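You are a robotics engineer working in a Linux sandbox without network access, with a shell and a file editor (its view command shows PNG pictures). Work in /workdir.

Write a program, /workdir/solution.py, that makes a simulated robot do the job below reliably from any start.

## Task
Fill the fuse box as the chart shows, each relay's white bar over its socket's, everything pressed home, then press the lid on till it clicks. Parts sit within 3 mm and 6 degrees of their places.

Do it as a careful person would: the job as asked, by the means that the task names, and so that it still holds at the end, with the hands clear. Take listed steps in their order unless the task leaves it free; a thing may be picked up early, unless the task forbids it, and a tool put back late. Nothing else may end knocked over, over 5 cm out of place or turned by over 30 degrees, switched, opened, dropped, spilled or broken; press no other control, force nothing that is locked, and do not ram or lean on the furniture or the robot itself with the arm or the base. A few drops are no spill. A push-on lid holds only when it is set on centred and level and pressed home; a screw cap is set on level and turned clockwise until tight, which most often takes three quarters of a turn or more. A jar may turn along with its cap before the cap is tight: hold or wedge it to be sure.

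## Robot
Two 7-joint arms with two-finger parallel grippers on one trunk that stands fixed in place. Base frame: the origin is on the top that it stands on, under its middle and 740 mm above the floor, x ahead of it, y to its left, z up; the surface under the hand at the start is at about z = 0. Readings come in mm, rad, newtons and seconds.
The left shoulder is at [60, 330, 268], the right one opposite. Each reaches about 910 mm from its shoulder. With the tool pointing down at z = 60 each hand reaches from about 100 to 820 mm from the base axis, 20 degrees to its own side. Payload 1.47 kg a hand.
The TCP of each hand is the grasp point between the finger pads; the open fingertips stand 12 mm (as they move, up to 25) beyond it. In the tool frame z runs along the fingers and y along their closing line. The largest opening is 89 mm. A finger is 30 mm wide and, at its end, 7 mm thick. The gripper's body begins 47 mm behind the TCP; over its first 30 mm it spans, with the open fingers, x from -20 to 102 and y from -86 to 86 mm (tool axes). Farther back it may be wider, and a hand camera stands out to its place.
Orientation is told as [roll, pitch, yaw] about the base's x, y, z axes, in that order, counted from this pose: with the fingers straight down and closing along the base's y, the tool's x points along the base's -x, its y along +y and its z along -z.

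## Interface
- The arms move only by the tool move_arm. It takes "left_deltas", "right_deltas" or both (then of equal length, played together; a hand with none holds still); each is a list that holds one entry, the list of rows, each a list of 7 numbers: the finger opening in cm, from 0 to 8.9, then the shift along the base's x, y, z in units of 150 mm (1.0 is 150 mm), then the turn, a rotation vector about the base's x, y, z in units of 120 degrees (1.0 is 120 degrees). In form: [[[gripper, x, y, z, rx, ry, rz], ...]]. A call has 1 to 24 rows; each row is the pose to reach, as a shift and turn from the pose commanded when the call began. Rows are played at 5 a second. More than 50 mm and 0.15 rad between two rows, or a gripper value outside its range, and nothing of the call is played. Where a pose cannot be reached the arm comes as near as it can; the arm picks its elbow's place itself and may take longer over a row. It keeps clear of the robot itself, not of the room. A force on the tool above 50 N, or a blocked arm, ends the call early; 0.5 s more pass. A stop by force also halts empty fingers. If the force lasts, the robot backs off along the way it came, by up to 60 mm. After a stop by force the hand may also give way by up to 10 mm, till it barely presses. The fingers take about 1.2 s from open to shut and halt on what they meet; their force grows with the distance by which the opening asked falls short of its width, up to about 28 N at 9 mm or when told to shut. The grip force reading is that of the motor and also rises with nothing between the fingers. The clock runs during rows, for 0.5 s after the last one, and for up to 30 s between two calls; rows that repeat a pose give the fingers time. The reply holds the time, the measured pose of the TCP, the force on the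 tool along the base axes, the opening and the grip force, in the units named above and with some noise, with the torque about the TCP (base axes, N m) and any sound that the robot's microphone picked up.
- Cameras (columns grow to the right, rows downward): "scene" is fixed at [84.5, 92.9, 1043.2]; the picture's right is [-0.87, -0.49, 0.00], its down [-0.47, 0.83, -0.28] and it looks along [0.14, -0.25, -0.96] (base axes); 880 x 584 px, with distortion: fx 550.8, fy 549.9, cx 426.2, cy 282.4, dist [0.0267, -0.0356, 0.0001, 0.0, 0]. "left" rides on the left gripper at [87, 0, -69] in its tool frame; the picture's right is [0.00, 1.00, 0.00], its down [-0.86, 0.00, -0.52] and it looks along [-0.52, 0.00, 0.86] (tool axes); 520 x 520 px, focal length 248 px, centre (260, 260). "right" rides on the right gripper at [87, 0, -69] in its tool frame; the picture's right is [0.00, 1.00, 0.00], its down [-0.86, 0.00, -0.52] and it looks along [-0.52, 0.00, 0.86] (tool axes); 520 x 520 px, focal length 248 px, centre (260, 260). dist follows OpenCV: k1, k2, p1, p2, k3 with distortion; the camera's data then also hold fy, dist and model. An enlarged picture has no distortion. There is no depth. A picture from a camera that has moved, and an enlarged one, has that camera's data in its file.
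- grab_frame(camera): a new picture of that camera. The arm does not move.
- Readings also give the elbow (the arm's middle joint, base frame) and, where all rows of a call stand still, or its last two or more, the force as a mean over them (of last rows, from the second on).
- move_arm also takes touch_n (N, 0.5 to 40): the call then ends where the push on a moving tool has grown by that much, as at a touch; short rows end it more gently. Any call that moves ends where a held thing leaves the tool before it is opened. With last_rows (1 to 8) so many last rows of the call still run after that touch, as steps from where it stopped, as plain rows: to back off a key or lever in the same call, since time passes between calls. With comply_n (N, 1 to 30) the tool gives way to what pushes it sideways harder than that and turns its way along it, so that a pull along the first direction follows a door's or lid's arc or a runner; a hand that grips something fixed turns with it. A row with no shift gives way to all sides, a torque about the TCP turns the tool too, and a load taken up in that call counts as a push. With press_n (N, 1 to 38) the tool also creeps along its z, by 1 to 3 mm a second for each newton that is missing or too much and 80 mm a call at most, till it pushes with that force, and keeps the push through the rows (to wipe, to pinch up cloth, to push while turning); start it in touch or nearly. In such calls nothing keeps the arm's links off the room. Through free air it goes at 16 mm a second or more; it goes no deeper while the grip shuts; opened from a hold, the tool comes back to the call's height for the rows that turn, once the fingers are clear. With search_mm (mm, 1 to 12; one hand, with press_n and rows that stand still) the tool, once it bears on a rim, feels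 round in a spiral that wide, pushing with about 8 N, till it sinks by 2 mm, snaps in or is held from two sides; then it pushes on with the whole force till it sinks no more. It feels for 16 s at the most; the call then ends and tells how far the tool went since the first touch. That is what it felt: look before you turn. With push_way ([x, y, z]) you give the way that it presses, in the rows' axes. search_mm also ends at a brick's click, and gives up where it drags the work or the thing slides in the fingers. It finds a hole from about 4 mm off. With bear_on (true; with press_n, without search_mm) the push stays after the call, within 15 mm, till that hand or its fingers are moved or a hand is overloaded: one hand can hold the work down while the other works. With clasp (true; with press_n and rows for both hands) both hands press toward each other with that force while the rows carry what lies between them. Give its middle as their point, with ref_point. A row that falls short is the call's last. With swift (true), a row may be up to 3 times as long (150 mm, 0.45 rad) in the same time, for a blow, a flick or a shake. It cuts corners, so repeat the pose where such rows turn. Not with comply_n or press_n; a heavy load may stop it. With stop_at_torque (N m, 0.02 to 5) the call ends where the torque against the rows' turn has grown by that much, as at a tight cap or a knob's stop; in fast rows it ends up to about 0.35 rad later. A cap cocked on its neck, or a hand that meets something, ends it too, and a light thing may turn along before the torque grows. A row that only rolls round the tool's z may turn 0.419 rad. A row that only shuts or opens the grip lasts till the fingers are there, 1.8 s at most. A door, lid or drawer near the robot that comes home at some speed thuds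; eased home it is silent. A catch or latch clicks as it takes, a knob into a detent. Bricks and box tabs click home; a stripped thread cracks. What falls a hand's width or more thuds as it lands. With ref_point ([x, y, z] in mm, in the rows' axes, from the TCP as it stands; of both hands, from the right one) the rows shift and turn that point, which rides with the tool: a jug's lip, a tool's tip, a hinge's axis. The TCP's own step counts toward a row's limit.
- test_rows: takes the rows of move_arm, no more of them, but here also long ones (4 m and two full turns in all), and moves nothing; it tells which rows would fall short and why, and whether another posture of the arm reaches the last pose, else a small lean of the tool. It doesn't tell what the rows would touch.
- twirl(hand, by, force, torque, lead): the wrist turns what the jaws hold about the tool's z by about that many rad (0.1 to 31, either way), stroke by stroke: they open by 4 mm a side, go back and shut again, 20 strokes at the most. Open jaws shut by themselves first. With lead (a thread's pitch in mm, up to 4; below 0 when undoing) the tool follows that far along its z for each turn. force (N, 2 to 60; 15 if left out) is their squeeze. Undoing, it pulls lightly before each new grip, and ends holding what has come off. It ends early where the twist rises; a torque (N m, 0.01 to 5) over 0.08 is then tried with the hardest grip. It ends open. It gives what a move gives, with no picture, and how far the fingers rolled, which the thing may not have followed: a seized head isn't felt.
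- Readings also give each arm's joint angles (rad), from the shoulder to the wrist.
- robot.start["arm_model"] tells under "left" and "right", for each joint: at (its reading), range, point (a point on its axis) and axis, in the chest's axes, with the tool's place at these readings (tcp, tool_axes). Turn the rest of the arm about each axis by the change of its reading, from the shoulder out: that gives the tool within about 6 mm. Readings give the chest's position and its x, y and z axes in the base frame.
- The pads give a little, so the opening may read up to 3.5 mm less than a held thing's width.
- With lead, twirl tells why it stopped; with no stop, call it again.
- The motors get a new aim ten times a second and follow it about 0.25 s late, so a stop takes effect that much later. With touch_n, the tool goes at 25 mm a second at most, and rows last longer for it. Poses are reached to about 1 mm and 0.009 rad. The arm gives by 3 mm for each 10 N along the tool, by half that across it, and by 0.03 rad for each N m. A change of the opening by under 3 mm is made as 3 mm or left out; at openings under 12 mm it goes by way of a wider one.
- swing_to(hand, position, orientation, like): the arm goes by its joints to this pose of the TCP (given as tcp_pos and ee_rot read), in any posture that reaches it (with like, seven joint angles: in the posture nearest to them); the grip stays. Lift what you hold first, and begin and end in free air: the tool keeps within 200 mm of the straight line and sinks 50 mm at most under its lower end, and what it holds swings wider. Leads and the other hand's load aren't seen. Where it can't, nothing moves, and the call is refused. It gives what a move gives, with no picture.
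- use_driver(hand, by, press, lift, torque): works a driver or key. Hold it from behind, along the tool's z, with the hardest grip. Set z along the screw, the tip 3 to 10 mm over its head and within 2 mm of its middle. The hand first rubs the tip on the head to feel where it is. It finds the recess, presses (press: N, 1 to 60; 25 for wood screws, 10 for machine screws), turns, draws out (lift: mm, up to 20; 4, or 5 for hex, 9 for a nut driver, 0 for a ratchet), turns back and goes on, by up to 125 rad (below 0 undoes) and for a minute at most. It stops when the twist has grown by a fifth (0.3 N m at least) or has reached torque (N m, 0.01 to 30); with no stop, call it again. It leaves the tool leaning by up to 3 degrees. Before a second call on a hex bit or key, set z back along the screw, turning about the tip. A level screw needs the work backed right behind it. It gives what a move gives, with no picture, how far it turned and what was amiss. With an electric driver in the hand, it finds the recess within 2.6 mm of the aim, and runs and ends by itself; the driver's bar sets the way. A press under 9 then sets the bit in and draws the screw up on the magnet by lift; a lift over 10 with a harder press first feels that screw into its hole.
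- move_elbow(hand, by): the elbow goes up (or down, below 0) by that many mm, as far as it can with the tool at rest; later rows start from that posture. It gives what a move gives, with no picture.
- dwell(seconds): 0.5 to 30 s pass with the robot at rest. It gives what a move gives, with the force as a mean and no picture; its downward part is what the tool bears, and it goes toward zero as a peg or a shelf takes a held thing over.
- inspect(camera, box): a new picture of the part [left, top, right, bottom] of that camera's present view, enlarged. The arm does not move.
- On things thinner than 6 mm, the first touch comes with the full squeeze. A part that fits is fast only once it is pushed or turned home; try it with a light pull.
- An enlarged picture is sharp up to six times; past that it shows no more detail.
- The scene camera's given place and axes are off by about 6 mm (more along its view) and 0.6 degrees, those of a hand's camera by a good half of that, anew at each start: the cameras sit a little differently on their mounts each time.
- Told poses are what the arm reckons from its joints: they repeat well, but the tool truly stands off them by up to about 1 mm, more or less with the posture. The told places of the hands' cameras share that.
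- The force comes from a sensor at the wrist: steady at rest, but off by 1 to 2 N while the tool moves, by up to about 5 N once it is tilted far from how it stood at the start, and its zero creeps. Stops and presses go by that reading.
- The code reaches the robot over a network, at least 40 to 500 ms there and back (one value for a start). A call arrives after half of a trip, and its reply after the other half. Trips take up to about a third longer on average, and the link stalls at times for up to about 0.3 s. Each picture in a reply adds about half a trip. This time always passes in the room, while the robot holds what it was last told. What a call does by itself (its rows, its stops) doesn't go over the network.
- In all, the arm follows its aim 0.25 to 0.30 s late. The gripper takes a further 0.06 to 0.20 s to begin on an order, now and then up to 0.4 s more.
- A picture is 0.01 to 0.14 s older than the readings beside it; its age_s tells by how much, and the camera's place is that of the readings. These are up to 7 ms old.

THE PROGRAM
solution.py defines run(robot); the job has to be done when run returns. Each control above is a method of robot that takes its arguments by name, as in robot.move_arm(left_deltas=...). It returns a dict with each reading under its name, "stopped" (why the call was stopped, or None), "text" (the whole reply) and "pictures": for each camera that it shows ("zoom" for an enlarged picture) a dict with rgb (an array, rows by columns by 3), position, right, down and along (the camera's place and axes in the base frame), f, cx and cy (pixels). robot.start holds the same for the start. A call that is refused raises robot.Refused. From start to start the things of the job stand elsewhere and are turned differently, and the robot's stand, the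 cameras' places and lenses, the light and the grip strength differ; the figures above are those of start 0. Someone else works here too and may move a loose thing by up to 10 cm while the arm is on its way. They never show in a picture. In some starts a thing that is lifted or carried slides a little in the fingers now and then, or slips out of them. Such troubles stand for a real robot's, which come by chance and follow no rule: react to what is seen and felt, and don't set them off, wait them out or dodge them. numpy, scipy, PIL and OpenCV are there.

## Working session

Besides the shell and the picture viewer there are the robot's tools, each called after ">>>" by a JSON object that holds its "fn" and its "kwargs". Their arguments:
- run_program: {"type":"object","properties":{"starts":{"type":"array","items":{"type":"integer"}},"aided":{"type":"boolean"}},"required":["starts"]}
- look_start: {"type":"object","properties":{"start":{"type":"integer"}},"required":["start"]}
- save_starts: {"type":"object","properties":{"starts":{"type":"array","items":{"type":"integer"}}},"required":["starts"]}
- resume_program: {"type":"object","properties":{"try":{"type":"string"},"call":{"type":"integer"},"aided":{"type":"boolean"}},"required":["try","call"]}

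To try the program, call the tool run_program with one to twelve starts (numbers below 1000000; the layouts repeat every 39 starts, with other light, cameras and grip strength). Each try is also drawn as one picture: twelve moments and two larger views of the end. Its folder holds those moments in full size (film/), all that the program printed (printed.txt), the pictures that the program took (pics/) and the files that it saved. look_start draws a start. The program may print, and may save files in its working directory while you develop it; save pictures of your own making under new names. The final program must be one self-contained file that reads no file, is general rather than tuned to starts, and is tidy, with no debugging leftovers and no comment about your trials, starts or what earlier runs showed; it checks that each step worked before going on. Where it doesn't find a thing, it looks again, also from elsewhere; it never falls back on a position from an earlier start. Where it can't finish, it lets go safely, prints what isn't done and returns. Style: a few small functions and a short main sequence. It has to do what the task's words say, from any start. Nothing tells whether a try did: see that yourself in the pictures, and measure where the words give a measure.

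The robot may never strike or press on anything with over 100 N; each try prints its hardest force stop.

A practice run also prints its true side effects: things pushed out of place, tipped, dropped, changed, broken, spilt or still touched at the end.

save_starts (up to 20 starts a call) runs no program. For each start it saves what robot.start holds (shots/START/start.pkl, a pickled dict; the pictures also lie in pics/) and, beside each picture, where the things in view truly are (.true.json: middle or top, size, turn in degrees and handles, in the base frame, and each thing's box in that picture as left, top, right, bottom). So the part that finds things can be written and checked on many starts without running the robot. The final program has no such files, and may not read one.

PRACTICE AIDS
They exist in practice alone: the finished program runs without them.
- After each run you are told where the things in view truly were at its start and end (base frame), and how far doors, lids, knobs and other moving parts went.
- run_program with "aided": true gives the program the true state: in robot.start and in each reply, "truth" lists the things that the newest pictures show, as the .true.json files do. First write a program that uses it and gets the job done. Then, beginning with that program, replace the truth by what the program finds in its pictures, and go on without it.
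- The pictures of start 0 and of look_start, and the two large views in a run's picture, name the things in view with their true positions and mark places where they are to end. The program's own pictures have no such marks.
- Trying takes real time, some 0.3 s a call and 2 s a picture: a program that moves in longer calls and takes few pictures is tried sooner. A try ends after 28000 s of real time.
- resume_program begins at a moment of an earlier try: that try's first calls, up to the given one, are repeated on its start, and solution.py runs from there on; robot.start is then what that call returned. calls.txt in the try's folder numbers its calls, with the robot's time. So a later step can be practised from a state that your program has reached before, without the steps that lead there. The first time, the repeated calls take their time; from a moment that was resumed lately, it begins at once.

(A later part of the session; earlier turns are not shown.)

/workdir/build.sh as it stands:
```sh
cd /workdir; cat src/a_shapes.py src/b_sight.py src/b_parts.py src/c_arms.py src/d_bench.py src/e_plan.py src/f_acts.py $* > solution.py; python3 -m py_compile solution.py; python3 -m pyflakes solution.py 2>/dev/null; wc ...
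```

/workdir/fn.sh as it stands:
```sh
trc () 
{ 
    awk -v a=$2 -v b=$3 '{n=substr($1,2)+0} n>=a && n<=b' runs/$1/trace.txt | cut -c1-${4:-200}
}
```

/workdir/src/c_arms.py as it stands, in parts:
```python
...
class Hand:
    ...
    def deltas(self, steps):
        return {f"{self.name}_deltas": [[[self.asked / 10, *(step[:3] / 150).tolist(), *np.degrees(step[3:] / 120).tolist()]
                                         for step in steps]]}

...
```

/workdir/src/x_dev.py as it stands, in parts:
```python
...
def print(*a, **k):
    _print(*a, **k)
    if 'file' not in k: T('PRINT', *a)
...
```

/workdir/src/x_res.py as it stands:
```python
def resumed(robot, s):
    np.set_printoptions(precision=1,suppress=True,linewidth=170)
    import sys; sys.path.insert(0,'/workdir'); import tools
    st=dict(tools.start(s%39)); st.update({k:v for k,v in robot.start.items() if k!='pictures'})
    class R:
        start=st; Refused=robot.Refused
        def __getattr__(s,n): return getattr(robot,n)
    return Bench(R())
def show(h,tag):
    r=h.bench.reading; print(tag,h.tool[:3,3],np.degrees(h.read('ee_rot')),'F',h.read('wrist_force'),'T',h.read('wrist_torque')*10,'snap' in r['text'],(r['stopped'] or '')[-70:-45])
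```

>>> {"fn": "run_program", "kwargs": {"starts": [9,6,25,8,20,0,5,30], "aided": true}}

```text
start 9: the program ran to its end; ended at 958 s after 453 calls; force stops 0; side effects: none; picture: runs/020_start9/film.png
truly, at the start (base frame, mm): yellow blade fuse middle [168.0, -43.0, 4.0], turned 86.0 degrees; red blade fuse middle [309.0, -105.0, 4.0], turned 71.0 degrees; green blade fuse middle [426.0, 114.0, 4.0], turned -65.0 degrees; blue blade fuse middle [190.0, 47.0, 4.0], turned -94.0 degrees; orange blade fuse middle [154.0, -256.0, 4.0], turned 158.0 degrees; green blade fuse middle [55.0, 67.0, 4.0], turned 14.0 degrees; white blade fuse middle [360.0, -143.0, 4.0], turned 132.0 degrees; lamp relay middle [92.0, -168.0, 19.0], turned -154.0 degrees; flasher relay middle [221.0, 218.0, 19.0], turned -150.0 degrees; lamp relay middle [97.0, 144.0, 19.0], turned 20.0 degrees; horn relay middle [386.0, -21.0, 19.0], turned 52.0 degrees; fuse box lid middle [256.0, -520.0, 39.0], turned -119.0 degrees; fuse chart middle [563.0, -197.0, 133.0], turned -100.0 degrees; black wire spool middle [715.0, 90.0, 35.0], turned 90.0 degrees; yellow wire spool middle [735.0, 200.0, 35.0], turned 90.0 degrees; red wire spool middle [720.0, 310.0, 35.0], turned 90.0 degrees
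truly, at the end (base frame, mm): yellow blade fuse middle [245.0, -159.0, 50.0], turned -90.0 degrees; red blade fuse middle [245.0, -186.0, 50.0], turned -90.0 degrees; green blade fuse middle [245.0, -294.0, 50.0], turned -90.0 degrees; blue blade fuse middle [245.0, -240.0, 50.0], turned 90.0 degrees; orange blade fuse middle [245.0, -267.0, 50.0], turned -90.0 degrees; green blade fuse middle [245.0, -213.0, 50.0], turned 90.0 degrees; white blade fuse middle [245.0, -321.0, 50.0], turned -90.0 degrees; lamp relay middle [307.0, -165.0, 53.0], turned -90.0 degrees; flasher relay middle [307.0, -215.0, 53.0], turned -90.0 degrees; lamp relay middle [307.0, -265.0, 53.0], turned -90.0 degrees; horn relay middle [307.0, -314.0, 54.0], turned -90.0 degrees; fuse box lid middle [272.0, -240.0, 61.0], turned -90.0 degrees; notebook middle [660.0, 680.0, 7.0], turned -102.0 degrees; torch middle [700.0, -760.0, 22.0], turned -40.0 degrees; insulating tape middle [710.0, -600.0, 10.0], turned -90.0 degrees; brush set carton middle [140.0, 770.0, 10.0], turned 7.0 degrees
The box is filled and closed.
real 1244 cpu 157

start 6: the program ran to its end; ended at 805 s after 366 calls; force stops 0; side effects: none; picture: runs/020_start6/film.png
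truly, at the start (base frame, mm): yellow blade fuse middle [443.0, -89.0, 4.0], turned -60.0 degrees; red blade fuse middle [229.0, 237.0, 4.0], turned -177.0 degrees; green blade fuse middle [108.0, -29.0, 4.0], turned 100.0 degrees; blue blade fuse middle [51.0, 63.0, 4.0], turned 18.0 degrees; orange blade fuse middle [414.0, 3.0, 4.0], turned -33.0 degrees; green blade fuse middle [204.0, -282.0, 20.0], turned 1.0 degrees; white blade fuse middle [358.0, 98.0, 4.0], turned -134.0 degrees; lamp relay middle [160.0, -144.0, 19.0], turned -90.0 degrees; flasher relay middle [153.0, -276.0, 19.0], turned -83.0 degrees; lamp relay middle [436.0, -165.0, 19.0], turned 27.0 degrees; horn relay middle [357.0, -24.0, 19.0], turned 75.0 degrees; fuse box lid middle [213.0, -569.0, 39.0], turned 22.0 degrees; fuse chart middle [642.0, -227.0, 133.0], turned -90.0 degrees; black wire spool middle [715.0, 90.0, 35.0], turned 90.0 degrees
truly, at the end (base frame, mm): yellow blade fuse middle [245.0, -159.0, 50.0], turned 90.0 degrees; red blade fuse middle [245.0, -186.0, 50.0], turned 90.0 degrees; green blade fuse middle [245.0, -294.0, 50.0], turned 90.0 degrees; blue blade fuse middle [245.0, -240.0, 50.0], turned 90.0 degrees; orange blade fuse middle [245.0, -267.0, 50.0], turned -90.0 degrees; green blade fuse middle [204.0, -282.0, 20.0], turned 1.0 degrees; white blade fuse middle [245.0, -321.0, 50.0], turned 90.0 degrees; lamp relay middle [307.0, -164.0, 54.0], turned -90.0 degrees; flasher relay middle [307.0, -214.0, 54.0], turned -90.0 degrees; lamp relay middle [307.0, -264.0, 54.0], turned -90.0 degrees; horn relay middle [307.0, -314.0, 53.0], turned -90.0 degrees; fuse box lid middle [213.0, -569.0, 39.0], turned 22.0 degrees; notebook middle [660.0,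 680.0, 7.0], turned -102.0 degrees; torch middle [700.0, -760.0, 22.0], turned -40.0 degrees; insulating tape middle [710.0, -600.0, 10.0], turned -90.0 degrees
Setback: the fingers got no proper hold of the red fuse
Setback: there is no way to grip the green fuse
Setback: there is no way to grip the green fuse
Setback: there is no way to grip the green fuse
Setback: there is no way to grip the green fuse
Setback: there is no way to grip the green fuse
Setback: there is no way to grip the green fuse
Not done: the green fuse, the lid
real 1051 cpu 166

start 25: the program ran to its end; ended at 656 s after 343 calls; force stops 4, the hardest at 50 N; side effects: none; picture: runs/020_start25/film.png
truly, at the start (base frame, mm): yellow blade fuse middle [102.0, -143.0, 4.0], turned 119.0 degrees; red blade fuse middle [135.0, -139.0, 4.0], turned -166.0 degrees; green blade fuse middle [12.0, 136.0, 4.0], turned 156.0 degrees; blue blade fuse middle [331.0, -140.0, 4.0], turned 24.0 degrees; orange blade fuse middle [335.0, 115.0, 4.0], turned -40.0 degrees; green blade fuse middle [197.0, 150.0, 25.0], turned -90.0 degrees; white blade fuse middle [117.0, 136.0, 4.0], turned -54.0 degrees; lamp relay middle [328.0, -50.0, 19.0], turned -126.0 degrees; flasher relay middle [86.0, -72.0, 19.0], turned -134.0 degrees; lamp relay middle [337.0, 39.0, 19.0], turned -27.0 degrees; horn relay middle [64.0, 157.0, 19.0], turned 123.0 degrees; fuse box lid middle [128.0, -502.0, 39.0], turned 8.0 degrees; fuse chart middle [540.0, -177.0, 133.0], turned -106.0 degrees; black wire spool middle [665.0, 140.0, 35.0], turned 90.0 degrees; yellow wire spool middle [685.0, 250.0, 35.0], turned 90.0 degrees; red wire spool middle [670.0, 360.0, 35.0], turned 90.0 degrees
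truly, at the end (base frame, mm): yellow blade fuse middle [102.0, -143.0, 4.0], turned 119.0 degrees; red blade fuse middle [135.0, -139.0, 4.0], turned -166.0 degrees; green blade fuse middle [195.0, -163.0, 50.0], turned 90.0 degrees; blue blade fuse middle [195.0, -190.0, 50.0], turned -90.0 degrees; orange blade fuse middle [195.0, -217.0, 50.0], turned -90.0 degrees; green blade fuse middle [197.0, 150.0, 26.0], turned -90.0 degrees; white blade fuse middle [195.0, -271.0, 50.0], turned -90.0 degrees; lamp relay middle [257.0, -215.0, 53.0], turned -90.0 degrees; flasher relay middle [257.0, -164.0, 54.0], turned -90.0 degrees; lamp relay middle [257.0, -114.0, 54.0], turned -91.0 degrees; horn relay middle [257.0, -265.0, 53.0], turned -90.0 degrees; fuse box lid middle [128.0, -502.0, 39.0], turned 8.0 degrees; torch middle [650.0, -710.0, 22.0], turned -40.0 degrees; insulating tape middle [660.0, -550.0, 10.0], turned -90.0 degrees
Setback: the green fuse slipped from the right hand
Setback: the green fuse slipped from the right hand
Setback: stopped in row 3 (right hand): the force on the tool passed its limit at 50 N (the readings are from after the stop); the commanded pose is now the measured one
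Setback: stopped in row 3 (right hand): the force on the tool passed its limit at 50 N (the readings are from after the stop); the commanded pose is now the measured one
Setback: the green fuse slipped from the right hand
Setback: stopped in row 3 (right hand): the force on the tool passed its limit at 50 N (the readings are from after the stop); the commanded pose is now the measured one
Setback: stopped in row 4 (right hand): the force on the tool passed its limit at 50 N (the readings are from after the stop); the commanded pose is now the measured one
Setback: the green fuse slipped from the right hand
Not done: the yellow fuse, the red fuse, the green fuse, the lid
real 962 cpu 171

start 8: the program ran to its end; ended at 805 s after 413 calls; force stops 0; side effects: none; picture: runs/020_start8/film.png
truly, at the start (base frame, mm): yellow blade fuse middle [387.0, 81.0, 4.0], turned -135.0 degrees; red blade fuse middle [375.0, 214.0, 4.0], turned 65.0 degrees; green blade fuse middle [127.0, 154.0, 4.0], turned 1.0 degrees; blue blade fuse middle [110.0, 17.0, 4.0], turned -37.0 degrees; orange blade fuse middle [419.0, 428.0, 4.0], turned -147.0 degrees; green blade fuse middle [354.0, 256.0, 4.0], turned -21.0 degrees; white blade fuse middle [399.0, 301.0, 4.0], turned 56.0 degrees; lamp relay middle [133.0, 264.0, 19.0], turned 101.0 degrees; horn relay middle [389.0, 164.0, 19.0], turned 103.0 degrees; fuse box lid middle [149.0, -152.0, 39.0], turned 165.0 degrees; insulating tape middle [710.0, -300.0, 10.0], turned -90.0 degrees; black wire spool middle [715.0, 390.0, 35.0], turned 90.0 degrees; yellow wire spool middle [735.0, 500.0, 35.0], turned 90.0 degrees; torch middle [700.0, -460.0, 22.0], turned -40.0 degrees; red wire spool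 middle [720.0, 610.0, 35.0], turned 90.0 degrees; fuse chart middle [526.0, 19.0, 133.0], turned -90.0 degrees
truly, at the end (base frame, mm): yellow blade fuse middle [245.0, 141.0, 50.0], turned -90.0 degrees; red blade fuse middle [245.0, 114.0, 50.0], turned -90.0 degrees; green blade fuse middle [245.0, 87.0, 50.0], turned 90.0 degrees; blue blade fuse middle [245.0, 60.0, 50.0], turned -90.0 degrees; orange blade fuse middle [245.0, 33.0, 50.0], turned -90.0 degrees; green blade fuse middle [245.0, 6.0, 50.0], turned 90.0 degrees; white blade fuse middle [245.0, -21.0, 50.0], turned -90.0 degrees; lamp relay middle [306.0, 135.0, 54.0], turned -90.0 degrees; flasher relay middle [307.0, 85.0, 53.0], turned -90.0 degrees; lamp relay middle [307.0, 35.0, 53.0], turned -90.0 degrees; horn relay middle [307.0, -15.0, 53.0], turned -90.0 degrees; fuse box lid middle [272.0, 60.0, 61.0], turned -90.0 degrees; red wire spool middle [720.0, 610.0, 35.0], turned 90.0 degrees
Setback: the right arm can't get down to the black relay
Setback: the right arm can't get down to the black relay
The box is filled and closed.
real 1109 cpu 173

start 20: the program ran to its end; ended at 601 s after 307 calls; force stops 0; side effects: none; picture: runs/020_start20/film.png
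truly, at the start (base frame, mm): yellow blade fuse middle [413.0, -77.0, 4.0], turned -145.0 degrees; red blade fuse middle [378.0, 6.0, 4.0], turned -27.0 degrees; green blade fuse middle [141.0, 119.0, 4.0], turned 150.0 degrees; blue blade fuse middle [165.0, -227.0, 4.0], turned -38.0 degrees; orange blade fuse middle [383.0, -164.0, 4.0], turned 97.0 degrees; green blade fuse middle [197.0, 193.0, 4.0], turned 78.0 degrees; white blade fuse middle [160.0, 9.0, 4.0], turned 77.0 degrees; lamp relay middle [467.0, 82.0, 19.0], turned 8.0 degrees; flasher relay middle [160.0, -78.0, 19.0], turned -80.0 degrees; lamp relay middle [376.0, -362.0, 14.0], turned 46.0 degrees; horn relay middle [379.0, -216.0, 19.0], turned 101.0 degrees; fuse box lid middle [175.0, -527.0, 39.0], turned 31.0 degrees; fuse chart middle [588.0, -306.0, 133.0], turned -103.0 degrees; black wire spool middle [715.0, 90.0, 35.0], turned 90.0 degrees
truly, at the end (base frame, mm): yellow blade fuse middle [245.0, -159.0, 50.0], turned -90.0 degrees; red blade fuse middle [245.0, -186.0, 50.0], turned 90.0 degrees; green blade fuse middle [245.0, -213.0, 50.0], turned 90.0 degrees; blue blade fuse middle [165.0, -227.0, 4.0], turned -38.0 degrees; orange blade fuse middle [383.0, -164.0, 4.0], turned 97.0 degrees; green blade fuse middle [245.0, -294.0, 50.0], turned 90.0 degrees; white blade fuse middle [245.0, -321.0, 50.0], turned 90.0 degrees; lamp relay middle [307.0, -164.0, 54.0], turned -90.0 degrees; flasher relay middle [307.0, -214.0, 54.0], turned -90.0 degrees; lamp relay middle [307.0, -264.0, 54.0], turned -90.0 degrees; horn relay middle [306.0, -314.0, 54.0], turned -90.0 degrees; fuse box lid middle [175.0, -527.0, 39.0], turned 31.0 degrees; notebook middle [660.0, 680.0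, 7.0], turned -102.0 degrees; torch middle [700.0, -760.0, 22.0], turned -40.0 degrees; insulating tape middle [710.0, -600.0, 10.0], turned -90.0 degrees
Setback: the left arm can't get down to the blue fuse
Setback: the left arm can't get down to the blue fuse
Setback: the left arm can't get down to the blue fuse
Setback: the left arm can't get down to the blue fuse
Setback: the fingers got no proper hold of the blue fuse
Setback: the left arm can't get down to the blue fuse
Not done: the blue fuse, the orange fuse, the lid
real 803 cpu 90

start 0: the program ran to its end; ended at 973 s after 393 calls; force stops 0; side effects: none; picture: runs/020_start0/film.png
truly, at the start (base frame, mm): yellow blade fuse middle [177.0, -285.0, 4.0], turned 180.0 degrees; red blade fuse middle [37.0, 176.0, 4.0], turned -69.0 degrees; green blade fuse middle [294.0, -102.0, 5.0], turned -119.0 degrees; blue blade fuse middle [406.0, -48.0, 4.0], turned 124.0 degrees; orange blade fuse middle [169.0, -321.0, 4.0], turned 4.0 degrees; green blade fuse middle [63.0, -196.0, 4.0], turned 41.0 degrees; white blade fuse middle [440.0, 71.0, 4.0], turned 102.0 degrees; lamp relay middle [85.0, 47.0, 19.0], turned -91.0 degrees; flasher relay middle [184.0, -32.0, 19.0], turned 118.0 degrees; lamp relay middle [389.0, -182.0, 19.0], turned 73.0 degrees; horn relay middle [454.0, -45.0, 19.0], turned -89.0 degrees; fuse box lid middle [174.0, -462.0, 39.0], turned 179.0 degrees; fuse chart middle [639.0, -270.0, 133.0], turned -99.0 degrees; black wire spool middle [715.0, 90.0, 35.0], turned 90.0 degrees; insulating tape middle [710.0, -600.0, 10.0], turned -90.0 degrees
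truly, at the end (base frame, mm): yellow blade fuse middle [178.0, -287.0, 4.0], turned -179.0 degrees; red blade fuse middle [245.0, -186.0, 50.0], turned 90.0 degrees; green blade fuse middle [245.0, -213.0, 50.0], turned 90.0 degrees; blue blade fuse middle [245.0, -240.0, 50.0], turned 90.0 degrees; orange blade fuse middle [167.0, -320.0, 4.0], turned 3.0 degrees; green blade fuse middle [245.0, -294.0, 50.0], turned 90.0 degrees; white blade fuse middle [245.0, -321.0, 50.0], turned 90.0 degrees; lamp relay middle [307.0, -265.0, 53.0], turned -90.0 degrees; flasher relay middle [307.0, -215.0, 53.0], turned -91.0 degrees; lamp relay middle [307.0, -165.0, 53.0], turned -90.0 degrees; horn relay middle [306.0, -315.0, 54.0], turned -90.0 degrees; fuse box lid middle [174.0, -462.0, 39.0], turned 179.0 degrees; notebook middle [660.0, 680.0, 7.0], turned -102.0 degrees; torch middle [700.0, -760.0, 22.0], turned -40.0 degrees; insulating tape middle [710.0, -600.0, 10.0], turned -90.0 degrees
Setback: the fingers got no proper hold of the black relay
Setback: the fingers got no proper hold of the yellow fuse
Setback: the left arm can't get down to the yellow fuse
Setback: the left arm can't get down to the yellow fuse
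Setback: the fingers got no proper hold of the orange fuse
Setback: the fingers got no proper hold of the orange fuse
Setback: the fingers got no proper hold of the yellow fuse
Not done: the yellow fuse, the orange fuse, the lid
real 1362 cpu 318

start 5: the program ran to its end; ended at 805 s after 376 calls; force stops 0; side effects: none; picture: runs/020_start5/film.png
truly, at the start (base frame, mm): yellow blade fuse middle [148.0, -28.0, 4.0], turned -131.0 degrees; red blade fuse middle [484.0, 179.0, 4.0], turned -159.0 degrees; green blade fuse middle [97.0, 137.0, 4.0], turned 164.0 degrees; blue blade fuse middle [419.0, -117.0, 4.0], turned 104.0 degrees; orange blade fuse middle [366.0, 195.0, 4.0], turned 169.0 degrees; green blade fuse middle [424.0, 314.0, 4.0], turned -175.0 degrees; white blade fuse middle [126.0, 199.0, 4.0], turned -9.0 degrees; lamp relay middle [415.0, 133.0, 19.0], turned -60.0 degrees; flasher relay middle [293.0, 87.0, 19.0], turned 65.0 degrees; lamp relay middle [100.0, 75.0, 19.0], turned -16.0 degrees; horn relay middle [256.0, 391.0, 19.0], turned 69.0 degrees; fuse box lid middle [295.0, -279.0, 39.0], turned 7.0 degrees; fuse chart middle [594.0, -139.0, 133.0], turned -88.0 degrees; black wire spool middle [715.0, 290.0, 35.0], turned 90.0 degrees; yellow wire spool middle [735.0, 400.0, 35.0], turned 90.0 degrees
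truly, at the end (base frame, mm): yellow blade fuse middle [245.0, 41.0, 50.0], turned 90.0 degrees; red blade fuse middle [245.0, 14.0, 50.0], turned -90.0 degrees; green blade fuse middle [245.0, -94.0, 50.0], turned 90.0 degrees; blue blade fuse middle [245.0, -40.0, 50.0], turned 90.0 degrees; orange blade fuse middle [245.0, -67.0, 50.0], turned 90.0 degrees; green blade fuse middle [245.0, -13.0, 50.0], turned -90.0 degrees; white blade fuse middle [245.0, -121.0, 50.0], turned 90.0 degrees; lamp relay middle [307.0, 35.0, 53.0], turned -89.0 degrees; flasher relay middle [307.0, -15.0, 53.0], turned -90.0 degrees; lamp relay middle [307.0, -65.0, 53.0], turned -90.0 degrees; horn relay middle [307.0, -114.0, 53.0], turned -90.0 degrees; fuse box lid middle [272.0, -40.0, 61.0], turned 90.0 degrees; notebook middle [660.0, 880.0, 7.0], turned -102.0 degrees; torch middle [700.0, -560.0, 22.0], turned -40.0 degrees
The box is filled and closed.
real 979 cpu 96

start 30: the program ran to its end; ended at 1126 s after 457 calls; force stops 3, the hardest at 50 N; side effects: none; picture: runs/020_start30/film.png
truly, at the start (base frame, mm): yellow blade fuse middle [448.0, -233.0, 4.0], turned -158.0 degrees; red blade fuse middle [325.0, 137.0, 25.0], turned 90.0 degrees; green blade fuse middle [295.0, -66.0, 5.0], turned 177.0 degrees; blue blade fuse middle [388.0, 120.0, 4.0], turned -142.0 degrees; orange blade fuse middle [295.0, 238.0, 4.0], turned 114.0 degrees; green blade fuse middle [397.0, -36.0, 4.0], turned -18.0 degrees; white blade fuse middle [136.0, -185.0, 4.0], turned 169.0 degrees; lamp relay middle [406.0, -171.0, 19.0], turned 90.0 degrees; flasher relay middle [90.0, 213.0, 19.0], turned 142.0 degrees; lamp relay middle [148.0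, -81.0, 19.0], turned -136.0 degrees; horn relay middle [446.0, -106.0, 19.0], turned -18.0 degrees; fuse box lid middle [232.0, -520.0, 39.0], turned 149.0 degrees; fuse chart middle [640.0, -176.0, 133.0], turned -80.0 degrees; black wire spool middle [715.0, 140.0, 35.0], turned 90.0 degrees
truly, at the end (base frame, mm): yellow blade fuse middle [245.0, -109.0, 50.0], turned 90.0 degrees; red blade fuse middle [318.0, 137.0, 31.0], turned 90.0 degrees; green blade fuse middle [295.0, -66.0, 5.0], turned 177.0 degrees; blue blade fuse middle [245.0, -190.0, 50.0], turned -90.0 degrees; orange blade fuse middle [245.0, -217.0, 50.0], turned 90.0 degrees; green blade fuse middle [245.0, -163.0, 50.0], turned 90.0 degrees; white blade fuse middle [245.0, -271.0, 50.0], turned 90.0 degrees; lamp relay middle [306.0, -215.0, 54.0], turned -90.0 degrees; flasher relay middle [307.0, -165.0, 53.0], turned -89.0 degrees; lamp relay middle [307.0, -115.0, 53.0], turned -90.0 degrees; horn relay middle [307.0, -264.0, 54.0], turned -90.0 degrees; fuse box lid middle [232.0, -520.0, 39.0], turned 149.0 degrees; torch middle [700.0, -710.0, 22.0], turned -40.0 degrees
Setback: the red fuse slipped from the left hand
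Setback: stopped in row 4 (right hand): the force on the tool passed its limit at 50 N (the readings are from after the stop); the commanded pose is now the measured one
Setback: the red fuse slipped from the right hand
Setback: stopped in row 3 (left hand): the force on the tool passed its limit at 50 N (the readings are from after the stop); the commanded pose is now the measured one
Setback: the red fuse slipped from the left hand
Setback: stopped in row 3 (right hand): the force on the tool passed its limit at 50 N (the readings are from after the stop); the commanded pose is now the measured one
Setback: the red fuse slipped from the right hand
Setback: the red fuse slipped from the right hand
Setback: the fingers got no proper hold of the red fuse
Setback: the fingers got no proper hold of the red fuse
Setback: the fingers got no proper hold of the red fuse
Not done: the red fuse, the green fuse, the lid
real 1543 cpu 389
```

```bash
cd /workdir; . ./fn.sh; grep -n "green fuse" runs/020_start25/trace.txt | cut -c1-190 | head -30; echo; grep -n -A14 "plan the green fuse" runs/020_start25/trace.txt | tail -60 | cut -c1-210
```

```text
10:[42 71s]   recognise the green fuse [199.4 149.1  30.8] [89.5 -0.   0. ] merit 95 0.80 0.7s vs green blade fuse [ 2.4 -0.9 -0.3] tilt 0
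11:[43 71s]   recognise the green fuse [ 533.6 -122.2    4.2] [ 0. 87.  0.] merit -0 0.00 0.6s 
12:[44 71s]   recognise the green fuse [ 602.1 -123.5    4.2] [ 0. 87.  0.] merit -0 0.00 0.6s 
14:[46 71s]   recognise the green fuse [ 480.2 -299.3    4.2] [ 0. 87.  0.] merit -0 0.00 0.6s 
18:[50 71s]   recognise the green fuse [ 543.9 -321.6    4.2] [ 0. 87.  0.] merit -0 0.00 0.6s 
25:[60 122s]   recognise the green fuse [  7.4 138.8   4.2] [155.9  87.    0. ] merit 140 0.85 0.7s vs green blade fuse [ 1.   0.4 -0.1] tilt 87
81:[172 321s] plan the green fuse plug right [199.4 149.1  53.3] [-90.5   0.   -0. ] open 42 w 29.1 cost 3.4 0.5s
82:[176 326s]   recognise the green fuse [197.6 149.2  30.6] [-90.6  -0.    0. ] merit 76 0.73 1.2s vs green blade fuse [ 0.6 -0.8 -0.5] tilt 0
83:[176 326s] plan the green fuse plug right [197.6 149.2  53.1] [-90.6  -0.    0. ] open 42 w 29.1 cost 2.1 0.2s
87:[180 334s] PRINT Setback: the green fuse slipped from the right hand
90:[186 338s]   recognise the green fuse [197.1 148.6  30.8] [-90.7  -0.   -0. ] merit 63 0.70 13.3s vs green blade fuse [ 0.1 -1.4 -0.3] tilt 1
93:[191 361s]   recognise the green fuse [199.4 149.5  30.8] [-90.   0.   0.] merit 95 0.80 1.2s vs green blade fuse [ 2.4 -0.5 -0.3] tilt 1
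120:[250 475s] plan the green fuse plug right [199.4 149.5  53.2] [90. -0. -0.] open 42 w 29.1 cost 4.2 0.4s
121:[255 486s]   recognise the green fuse [196.8 148.9  30.6] [89.7 -0.  -0. ] merit 82 0.78 0.8s vs green blade fuse [-0.2 -1.1 -0.5] tilt 1
122:[255 486s] plan the green fuse plug right [196.8 148.9  53.1] [89.7 -0.  -0. ] open 42 w 29.1 cost 2.3 0.1s
126:[259 493s] PRINT Setback: the green fuse slipped from the right hand
131:[267 497s]   recognise the green fuse [197.1 149.4  30.8] [89.8  0.  -0. ] merit 50 0.65 8.5s vs green blade fuse [ 0.1 -0.6 -0.3] tilt 1
132:[271 519s]   recognise the green fuse [197.8 149.9  30.8] [90.4 -0.  -0. ] merit 101 0.81 0.8s vs green blade fuse [ 0.8 -0.1 -0.3] tilt 1
133:[271 519s] plan the green fuse pass right [ 24.5 131.2  26.5] [-24.1   3.   -0. ] open 42 w 29.1 cost 5.9 0.6s
134:[276 530s]   recognise the green fuse [  7.  138.5   4.2] [155.6  87.   -0. ] merit 130 0.86 0.8s vs green blade fuse [ 0.5 -0.  -0.1] tilt 87
135:[276 530s] plan the green fuse pass right [ 24.  130.8  26.5] [-24.4   3.    0. ] open 42 w 29.1 cost 4.2 0.1s
146:[300 571s] plan the green fuse plug right [197.8 149.9  53.2] [-89.6   0.    0. ] open 42 w 29.1 cost 19.2 0.4s
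147:[305 582s]   recognise the green fuse [197.9 148.8  31.2] [-90.1  -0.8   0.9] merit 76 0.74 9.1s vs green blade fuse [ 1.  -1.3  0.1] tilt 1
148:[305 582s] plan the green fuse plug right [197.5 149.1  53.7] [-90.1  -0.8   0.9] open 42 w 29.1 cost 17.4 0.1s
156:[313 604s] PRINT Setback: the green fuse slipped from the right hand
158:[319 609s]   recognise the green fuse [197.2 148.6  30.8] [89.2  0.  -0. ] merit 66 0.72 9.3s vs green blade fuse [ 0.2 -1.4 -1.3] tilt 1
160:[323 624s]   recognise the green fuse [199.1 149.8  30.8] [90.3 -0.  -0. ] merit 93 0.79 0.8s vs green blade fuse [ 2.1 -0.2 -1.3] tilt 1
161:[323 624s] plan the green fuse plug right [199.1 149.8  53.2] [90.3 -0.  -0. ] open 42 w 29.1 cost 19.2 0.2s
162:[327 633s]   recognise the green fuse [196.7 149.5  30.6] [-90.   0.   0.] merit 79 0.76 0.8s vs green blade fuse [-0.3 -0.5 -1.5] tilt 1
163:[327 633s] plan the green fuse plug right [196.7 149.5  53.1] [90. -0. -0.] open 42 w 29.1 cost 17.6 0.1s

93-[191 361s]   recognise the green fuse [199.4 149.5  30.8] [-90.   0.   0.] merit 95 0.80 1.2s vs green blade fuse [ 2.4 -0.5 -0.3] tilt 1
94-[191 361s] plan the blue fuse pass right [ 319.7 -146.6   26.5] [-156.1    3.     0. ] open 42 w 29.1 cost 3.1 0.7s
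95-[195 370s]   recognise the blue fuse [ 336.9 -138.5    4.2] [24.1 87.  -0. ] merit 121 0.80 1.4s vs blue blade fuse [ 0.3 -1.  -0.1] tilt 87
96-[195 370s] plan the blue fuse pass right [ 319.9 -146.1   26.5] [-155.9    3.     0. ] open 42 w 29.1 cost 2.3 0.1s
97-[197 373s]  move right {'touch_n': 6} [ 319.6 -145.7   26.2] F [-0.3  0.4  0. ] open 41.9  []
--
120:[250 475s] plan the green fuse plug right [199.4 149.5  53.2] [90. -0. -0.] open 42 w 29.1 cost 4.2 0.4s
121-[255 486s]   recognise the green fuse [196.8 148.9  30.6] [89.7 -0.  -0. ] merit 82 0.78 0.8s vs green blade fuse [-0.2 -1.1 -0.5] tilt 1
122:[255 486s] plan the green fuse plug right [196.8 148.9  53.1] [89.7 -0.  -0. ] open 42 w 29.1 cost 2.3 0.1s
123-[257 488s]  move right {'touch_n': 6} [197.9 149.   53. ] F [-0.3  0.6 -0.3] open 40.9  []
124-[258 492s]  grip right 29.0 28.3 [-2.3  0.8  0.3]
125-[259 492s]  move right {} [197.2 149.1 101.6] F [-0.4  0.8 -0.5] open 0.0 the held thing left the tool; the comman []
126-[259 493s] PRINT Setback: the green fuse slipped from the right hand
127-[263 497s]   recognise the white fuse [140.1 277.9  23.2] [36.5 -0.  -0. ] merit -8 0.17 0.7s 
128-[264 497s]   recognise the white fuse [176.2 437.2  23.1] [15.7  0.   0. ] merit -41 0.13 0.8s 
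129-[265 497s]   recognise the white fuse [141.8 302.2  23.2] [-157.5   -0.     0. ] merit -4 0.01 0.7s 
130-[266 497s]   recognise the white fuse [125.7 361.8  23.2] [-3.1 -0.   0. ] merit -33 0.22 0.7s 
131-[267 497s]   recognise the green fuse [197.1 149.4  30.8] [89.8  0.  -0. ] merit 50 0.65 8.5s vs green blade fuse [ 0.1 -0.6 -0.3] tilt 1
132-[271 519s]   recognise the green fuse [197.8 149.9  30.8] [90.4 -0.  -0. ] merit 101 0.81 0.8s vs green blade fuse [ 0.8 -0.1 -0.3] tilt 1
133:[271 519s] plan the green fuse pass right [ 24.5 131.2  26.5] [-24.1   3.   -0. ] open 42 w 29.1 cost 5.9 0.6s
134-[276 530s]   recognise the green fuse [  7.  138.5   4.2] [155.6  87.   -0. ] merit 130 0.86 0.8s vs green blade fuse [ 0.5 -0.  -0.1] tilt 87
135:[276 530s] plan the green fuse pass right [ 24.  130.8  26.5] [-24.4   3.    0. ] open 42 w 29.1 cost 4.2 0.1s
136-[278 532s]  move right {'touch_n': 6} [ 24.  131.2  26.9] F [-0.1  0.5 -0.6] open 42.2  []
137-[279 536s]  grip right 28.7 27.6 [0.  0.6 1.2]
138-[280 538s]   meeting [380.3 -21.2 191.8] [-90.  45.   0.] [-90.  -45.   -0.1] 0.1s
139-[284 546s]   in hand right [ 8.8 -0.  25.3] change [ 2.2  0.3  2.  -0.1 -0.1 -0.5] 0.65 vs green blade fuse [0.1 3.2 0.5] tilt 45
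140-[286 548s]  move left {'touch_n': 8} [379.1  26.7 205.9] F [ 0.5 -0.3  0.2] open 42.2  []
141-[287 551s]  grip left 29.0 27.5 [1.  0.  0.2]
142-[293 560s]   in hand left [ 0.4  0.2 37. ] change [-0.6 -0.3  2.2 -0.3 -1.4 -0.5] 0.84 vs green blade fuse [0.  1.3 0.3] tilt 1
143-[294 560s]   box corr [0.4 0.9 0.3] [ 0.4  0.1 -0. ]
144-[296 563s]  move left {'press_n': 12, 'comply_n': 1.5} [ 195.7 -163.7   87.6] F [-0.6  1.1 11.3] open 29.0  []
145-[297 565s]  move left {'press_n': 23, 'comply_n': 1.5} [ 195.6 -164.3   81.8] F [-0.4  0.9 21.7] open 29.0  ['heard: snap']
146:[300 571s] plan the green fuse plug right [197.8 149.9  53.2] [-89.6   0.    0. ] open 42 w 29.1 cost 19.2 0.4s
147-[305 582s]   recognise the green fuse [197.9 148.8  31.2] [-90.1  -0.8   0.9] merit 76 0.74 9.1s vs green blade fuse [ 1.  -1.3  0.1] tilt 1
148:[305 582s] plan the green fuse plug right [197.5 149.1  53.7] [-90.1  -0.8   0.9] open 42 w 29.1 cost 17.4 0.1s
149-[307 594s]  move right {'touch_n': 6} [198.  148.9  52.9] F [-0.2  0.7 -0.2] open 40.9  []
150-[308 597s]  grip right 29.0 28.1 [-2.9  0.5  0.3]
151-[309 597s]  move right {} [196.8 148.3  56.4] F [-1.4  0.8 -0.9] open 29.0 the force on the tool passed its limit a []
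152-[309 598s] PRINT Setback: stopped in row 3 (right hand): the force on the tool passed its limit at 50 N (the readings are from after the stop); the commanded pose is now the measured one
153-[311 600s]  move right {} [196.3 147.1  59.1] F [-0.6  0.9 -0.6] open 29.0 the force on the tool passed its limit a []
154-[311 601s] PRINT Setback: stopped in row 3 (right hand): the force on the tool passed its limit at 50 N (the readings are from after the stop); the commanded pose is now the measured one
155-[313 603s]  move right {} [195.8 147.3 103.7] F [-0.1  0.6 -0.3] open 0.0 the held thing left the tool; the comman []
156-[313 604s] PRINT Setback: the green fuse slipped from the right hand
157-[318 609s]   recognise the white fuse [ 31.  274.4  23.2] [-118.6    0.    -0. ] merit -23 0.20 0.8s 
158-[319 609s]   recognise the green fuse [197.2 148.6  30.8] [89.2  0.  -0. ] merit 66 0.72 9.3s vs green blade fuse [ 0.2 -1.4 -1.3] tilt 1
159-[320 609s]   recognise the white fuse [143.7 443.5   4.2] [-89.2  87.   -0. ] merit -15 0.02 0.7s 
160-[323 624s]   recognise the green fuse [199.1 149.8  30.8] [90.3 -0.  -0. ] merit 93 0.79 0.8s vs green blade fuse [ 2.1 -0.2 -1.3] tilt 1
161:[323 624s] plan the green fuse plug right [199.1 149.8  53.2] [90.3 -0.  -0. ] open 42 w 29.1 cost 19.2 0.2s
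162-[327 633s]   recognise the green fuse [196.7 149.5  30.6] [-90.   0.   0.] merit 79 0.76 0.8s vs green blade fuse [-0.3 -0.5 -1.5] tilt 1
163:[327 633s] plan the green fuse plug right [196.7 149.5  53.1] [90. -0. -0.] open 42 w 29.1 cost 17.6 0.1s
164-[329 636s]  move right {'touch_n': 6} [196.6 150.2  53.3] F [ 0.   0.4 -0.4] open 41.9  []
165-[330 639s]  grip right 29.0 28.0 [ 0.2  0.2 -0.1]
166-[331 639s]  move right {} [196.7 148.5  56.9] F [-0.2  0.3 -0.3] open 29.0 the force on the tool passed its limit a []
167-[331 640s] PRINT Setback: stopped in row 3 (right hand): the force on the tool passed its limit at 50 N (the readings are from after the stop); the commanded pose is now the measured one
168-[333 642s]  move right {} [196.4 145.3  65. ] F [-0.4 -1.4  2.1] open 29.0 the force on the tool passed its limit a []
169-[333 644s] PRINT Setback: stopped in row 4 (right hand): the force on the tool passed its limit at 50 N (the readings are from after the stop); the commanded pose is now the measured one
170-[335 645s]  move right {} [196.2 145.7  99.8] F [ 0.   0.5 -0.5] open 0.0 the held thing left the tool; the comman []
171-[335 646s] PRINT Setback: the green fuse slipped from the right hand
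172-[338 656s] PRINT Not done: the yellow fuse, the red fuse, the green fuse, the lid
173-[338 656s] PRINT real 962 cpu 171
```

```bash
cd /workdir; ls runs/020_start25/*.jpg | tail -30 | tr '\n' ' '; ls runs/020_start25/film; cat mont.py
```

```text
runs/020_start25/o0165_held.jpg runs/020_start25/o0176_rec.jpg runs/020_start25/o0184_rec.jpg runs/020_start25/o0185_rec.jpg runs/020_start25/o0186_rec.jpg runs/020_start25/o0187_rec.jpg runs/020_start25/o0188_rec.jpg runs/020_start25/o0191_rec.jpg runs/020_start25/o0195_rec.jpg runs/020_start25/o0203_held.jpg runs/020_start25/o0214_held.jpg runs/020_start25/o0226_rec.jpg runs/020_start25/o0234_held.jpg runs/020_start25/o0243_held.jpg runs/020_start25/o0255_rec.jpg runs/020_start25/o0263_rec.jpg runs/020_start25/o0264_rec.jpg runs/020_start25/o0265_rec.jpg runs/020_start25/o0266_rec.jpg runs/020_start25/o0267_rec.jpg runs/020_start25/o0271_rec.jpg runs/020_start25/o0276_rec.jpg runs/020_start25/o0284_held.jpg runs/020_start25/o0293_held.jpg runs/020_start25/o0305_rec.jpg runs/020_start25/o0318_rec.jpg runs/020_start25/o0319_rec.jpg runs/020_start25/o0320_rec.jpg runs/020_start25/o0323_rec.jpg runs/020_start25/o0327_rec.jpg 00_0s.png
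01_31s.png
02_68s.png
03_91s.png
04_119s.png
05_161s.png
06_212s.png
07_269s.png
08_334s.png
09_417s.png
10_546s.png
11_656s.png
import sys, cv2, numpy as np, os
def mont(files,out,cols=3,size=520,label=True):
    ims=[]
    for f in files:
        im=cv2.imread(f); s=size/max(im.shape[:2]); im=cv2.resize(im,None,fx=s,fy=s,interpolation=cv2.INTER_AREA if s<1 else cv2.INTER_CUBIC)
        if label: cv2.putText(im,os.path.basename(f)[:-4],(4,14),0,0.5,(0,255,255),1)
        ims.append(im)
    h=max(i.shape[0] for i in ims); w=max(i.shape[1] for i in ims)
    ims=[cv2.copyMakeBorder(i,0,h-i.shape[0],0,w-i.shape[1],0) for i in ims]
    while len(ims)%cols: ims.append(np.zeros_like(ims[0]))
    cv2.imwrite(out,np.vstack([np.hstack(ims[i:i+cols]) for i in range(0,len(ims),cols)]),[1,92])
if __name__=='__main__':
    mont(sys.argv[3:],'/workdir/v/a.jpg',int(sys.argv[1]),int(sys.argv[2]))
```

```bash
cd /workdir; ls runs/020_start25/pics | head -5; ls runs/020_start25/pics | wc -l; R=runs/020_start25; python3 mont.py 3 520 $R/o0042_rec.jpg $R/o0176_rec.jpg $R/o0191_rec.jpg $R/o0255_rec.jpg $R/o0305_rec.jpg $R/o0327_rec.jpg
```

```text
000_left.json
000_left.png
000_right.json
000_right.png
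000_scene.json
188
```

View /workdir/v/a.jpg

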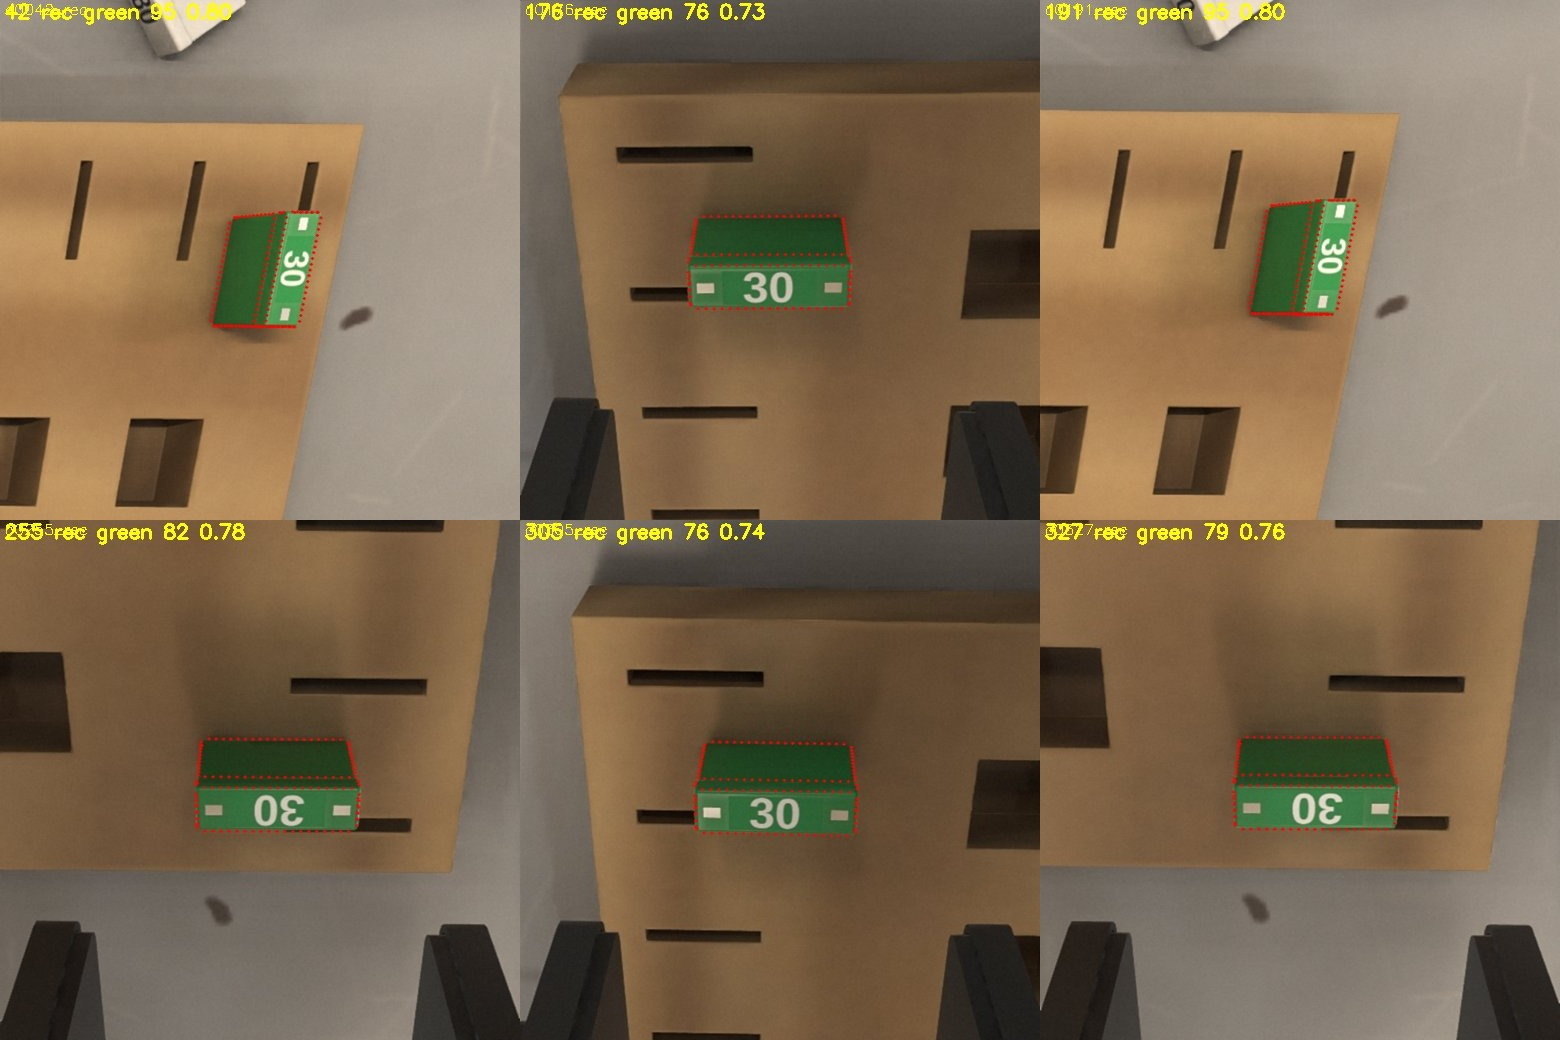

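```bash
cd /workdir; cat src/x_res.py src/x_probe2.py; sed -n 174,182p runs/020_start25/calls.txt | cut -c1-200; grep -n -B2 -A8 "plan the red fuse" runs/020_start30/trace.txt | cut -c1-190 | head -50
```

```text
def resumed(robot, s):
    np.set_printoptions(precision=1,suppress=True,linewidth=170)
    import sys; sys.path.insert(0,'/workdir'); import tools
    st=dict(tools.start(s%39)); st.update({k:v for k,v in robot.start.items() if k!='pictures'})
    class R:
        start=st; Refused=robot.Refused
        def __getattr__(s,n): return getattr(robot,n)
    return Bench(R())
def show(h,tag):
    r=h.bench.reading; print(tag,h.tool[:3,3],np.degrees(h.read('ee_rot')),'F',h.read('wrist_force'),'T',h.read('wrist_torque')*10,'snap' in r['text'],(r['stopped'] or '')[-70:-45])
def run(robot):
    b=resumed(robot,4); h=b.hands[0]; h.asked=0; show(h,'start')
    try: h.press(20,comply_n=1.5); show(h,'press+comply')
    except Setback as e: print(e)
    h.press(24,comply_n=1); show(h,'press+comply')
    r=robot.grab_frame(camera='left'); print([t for t in r['truth'] if 'red' in t['name']])
174 325.3 s test_rows
175 326.3 s move_arm
176 326.4 s inspect
177 329.4 s move_arm
178 331.8 s move_arm
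179 333.1 s move_arm
180 334.5 s move_arm
181 336.3 s move_arm
182 337.6 s swing_to
66-[138 315s]  move right {'press_n': 12, 'comply_n': 1.5} [ 305.6 -165.    84.8] F [-2.   0.1 10.7] open 28.0  []
67-[139 318s]  move right {'press_n': 23, 'comply_n': 1.5} [ 306.  -164.8   80.1] F [-1.6 -0.6 21.9] open 28.0  ['heard: snap']
68:[142 325s] plan the red fuse plug left [325.8 137.2  53.2] [89.9 -0.  -0. ] open 42 w 29.1 cost 2.1 0.5s
69-[147 333s]   recognise the red fuse [325.3 136.5  30.7] [-90.1   0.3  -0.3] merit 75 0.72 13.0s vs red blade fuse [ 0.3 -0.4 -0.4] tilt 0
70:[147 333s] plan the red fuse plug left [325.4 136.4  53.1] [89.9 -0.3  0.3] open 42 w 29.1 cost 0.5 0.2s
71-[149 349s]  move left {'touch_n': 6} [324.4 136.4  53. ] F [0.1 0.2 0.1] open 42.0  []
72-[150 353s]  grip left 29.2 27.6 [0.4 1.3 0.4]
73-[151 353s]  move left {} [325.5 136.2  98.5] F [ 0.1  0.6 -0.2] open 0.0 the held thing left the tool; the comman []
74-[151 354s] PRINT Setback: the red fuse slipped from the left hand
75-[155 358s]   recognise the white fuse [187.7 401.8   4.2] [-132.5   87.    -0. ] merit -27 0.21 1.2s 
76-[156 358s]   recognise the red fuse [322.8 136.7  32.1] [-90.1  -0.1   8.2] merit 59 0.66 13.0s vs red blade fuse [ 0.7 -0.3 -0.9] tilt 8
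77-[157 358s]   recognise the white fuse [539.1 -81.6   4.2] [-170.6   87.     0. ] merit 2 0.20 1.2s 
78-[158 358s]   recognise the white fuse [ 539.6 -106.6    4.2] [-155.8   87.    -0. ] merit -6 0.20 1.2s 
--
81-[164 389s]   recognise the white fuse [ 167.7 -260.3   23.1] [-7.5  0.   0. ] merit -20 0.00 1.3s 
82-[165 389s]   recognise the red fuse [323.2 137.3  32.3] [90.6 -0.5 -7.6] merit 93 0.77 12.3s vs red blade fuse [ 1.   0.3 -0.7] tilt 8
83:[165 389s] plan the red fuse plug right [320.2 137.   54.6] [-89.4   0.5   7.6] open 42 w 29.1 cost 2.1 0.1s
84-[169 410s]   recognise the red fuse [322.7 136.   32.4] [90.1  0.5 -8.9] merit 87 0.80 8.0s vs red blade fuse [ 0.6 -1.1 -0.7] tilt 8
85:[169 410s] plan the red fuse plug right [319.2 136.2  54.5] [-89.9  -0.5   8.9] open 42 w 29.1 cost 1.3 0.1s
86-[171 421s]  move right {'touch_n': 6} [319.3 135.2  54.1] F [ 0.1 -0.3 -0.3] open 42.0  []
87-[172 426s]  grip right 29.2 27.5 [ 0.4 -0.2  0.1]
88-[173 426s]  move right {} [315.5 132.4  63.9] F [-0.3 -1.   0.4] open 29.6 the force on the tool passed its limit a []
89-[173 427s] PRINT Setback: stopped in row 4 (right hand): the force on the tool passed its limit at 50 N (the readings are from after the stop); the commanded pose is now the measured one
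90-[175 429s]  move right {} [309.7 133.1 101.6] F [-0.2 -0.2 -0.4] open 0.0 the held thing left the tool; the comman []
91-[175 430s] PRINT Setback: the red fuse slipped from the right hand
92-[180 436s]   recognise the red fuse [319.4 136.1  34.2] [-89.4  -0.4  22.3] merit 74 0.72 8.1s vs red blade fuse [ 0.7 -0.9  0.6] tilt 18
93-[181 436s]   recognise the white fuse [526.8  -6.4   4.2] [-79.2  87.   -0. ] merit 12 0.35 0.7s 
--
109-[211 508s]  move left {'press_n': 12, 'comply_n': 1.5} [ 245.5 -109.2   86.3] F [-0.3  1.2 10.5] open 29.2  []
110-[212 511s]  move left {'press_n': 23, 'comply_n': 1.5} [ 245.3 -109.9   80.9] F [-0.6  0.7 22.1] open 29.2  ['heard: snap']
111:[215 518s] plan the red fuse plug left [312.7 136.4  55.1] [ 90.   -0.6 -18.3] open 42 w 29.1 cost 3.1 0.1s
112-[219 522s]   recognise the red fuse [319.5 136.7  33.7] [-90.    0.5  17.7] merit 79 0.75 8.2s vs red blade fuse [ 0.4 -0.2 -0.2] tilt 18
113:[219 522s] plan the red fuse plug left [312.7 136.5  55.1] [ 90.   -0.5 -17.7] open 42 w 29.1 cost 2.3 0.1s
114-[221 532s]  move left {'touch_n': 6} [312.5 135.7  55.6] F [0.2 0.  0.1] open 42.4  []
115-[222 537s]  grip left 29.2 27.8 [0.  0.1 0.1]
116-[223 537s]  move left {} [309.6 137.3  60.7] F [ 0.  -0.6  0. ] open 29.2 the force on the tool passed its limit a []
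117-[223 538s] PRINT Setback: stopped in row 3 (left hand): the force on the tool passed its limit at 50 N (the readings are from after the stop); the commanded pose is now the measured one
118-[225 540s]  move left {} [297.2 137.1  97.3] F [-0.3  0.5 -0.1] open 0.0 the held thing left the tool; the comman []
119-[225 541s] PRINT Setback: the red fuse slipped from the left hand
120-[230 546s]   recognise the white fuse [232.1 417.3  23.2] [-165.1    0.     0. ] merit -35 0.06 0.7s 
121-[231 546s]   recognise the white fuse [220.  364.9  23.1] [-3.2 -0.  -0. ] merit -16 0.24 0.7s 
--
178-[350 805s]  move right {'press_n': 12, 'comply_n': 1.5} [ 244.8 -219.5   85.7] F [ 0.6 -1.8 11.6] open 29.2  []
179-[351 807s]  move right {'press_n': 23, 'comply_n': 1.5} [ 244.9 -219.    80.6] F [-1.7 -0.7 21.2] open 29.2  ['heard: snap']
180:[354 814s] plan the red fuse plug right [308.4 137.   54.9] [-89.2   0.3  24.1] open 38 w 29.1 cost 9.7 0.2s
181-[358 821s]   recognise the red fuse [317.  136.   34.7] [-90.1  -0.5  25.2] merit 82 0.78 12.5s vs red blade fuse [ 0.6 -1.1  0.2] tilt 25
182:[358 821s] plan the red fuse plug right [307.4 136.2  55.1] [-90.1  -0.5  25.2] open 38 w 29.1 cost 7.6 0.2s
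183-[360 836s]  move right {'touch_n': 6} [307.2 136.6  55.3] F [-0.5 -0.5 -0.5] open 38.4  []
184-[361 840s]  grip right 29.2 28.0 [-0.4 -0.9 -0.1]
185-[362 840s]  move right {} [305.6 135.1  57.3] F [ 0.2 -0.3 -0.8] open 29.2 the force on the tool passed its limit a []
```

```bash
cd /workdir; cat > src/x_probe2.py <<'E'
def run(robot):
    b=resumed(robot,25); h=b.hands[1]; h.asked=0; show(h,'start')
    def tr():
        r=robot.grab_frame(camera='right'); print([(t['centre'],t.get('tilt')) for t in r['truth'] if 'green' in t['name']])
    for k in range(14):
        b.reading=robot.move_arm(**h.deltas(np.array([[0,0,.5,0,0,0],[0,0,1,0,0,0],[0,0,1,0,0,0],[0,0,1,0,0,0]]))); show(h,f'up {k} {h.opening}')
        if k%3==2: tr()
        if b.reading['stopped']: break
    for k in range(3):
        b.reading=robot.dwell(seconds=5); show(h,f'dwell {h.opening}'); tr()
E
sh build.sh src/x_res.py src/x_probe2.py
```

```text
1574 solution.py
```

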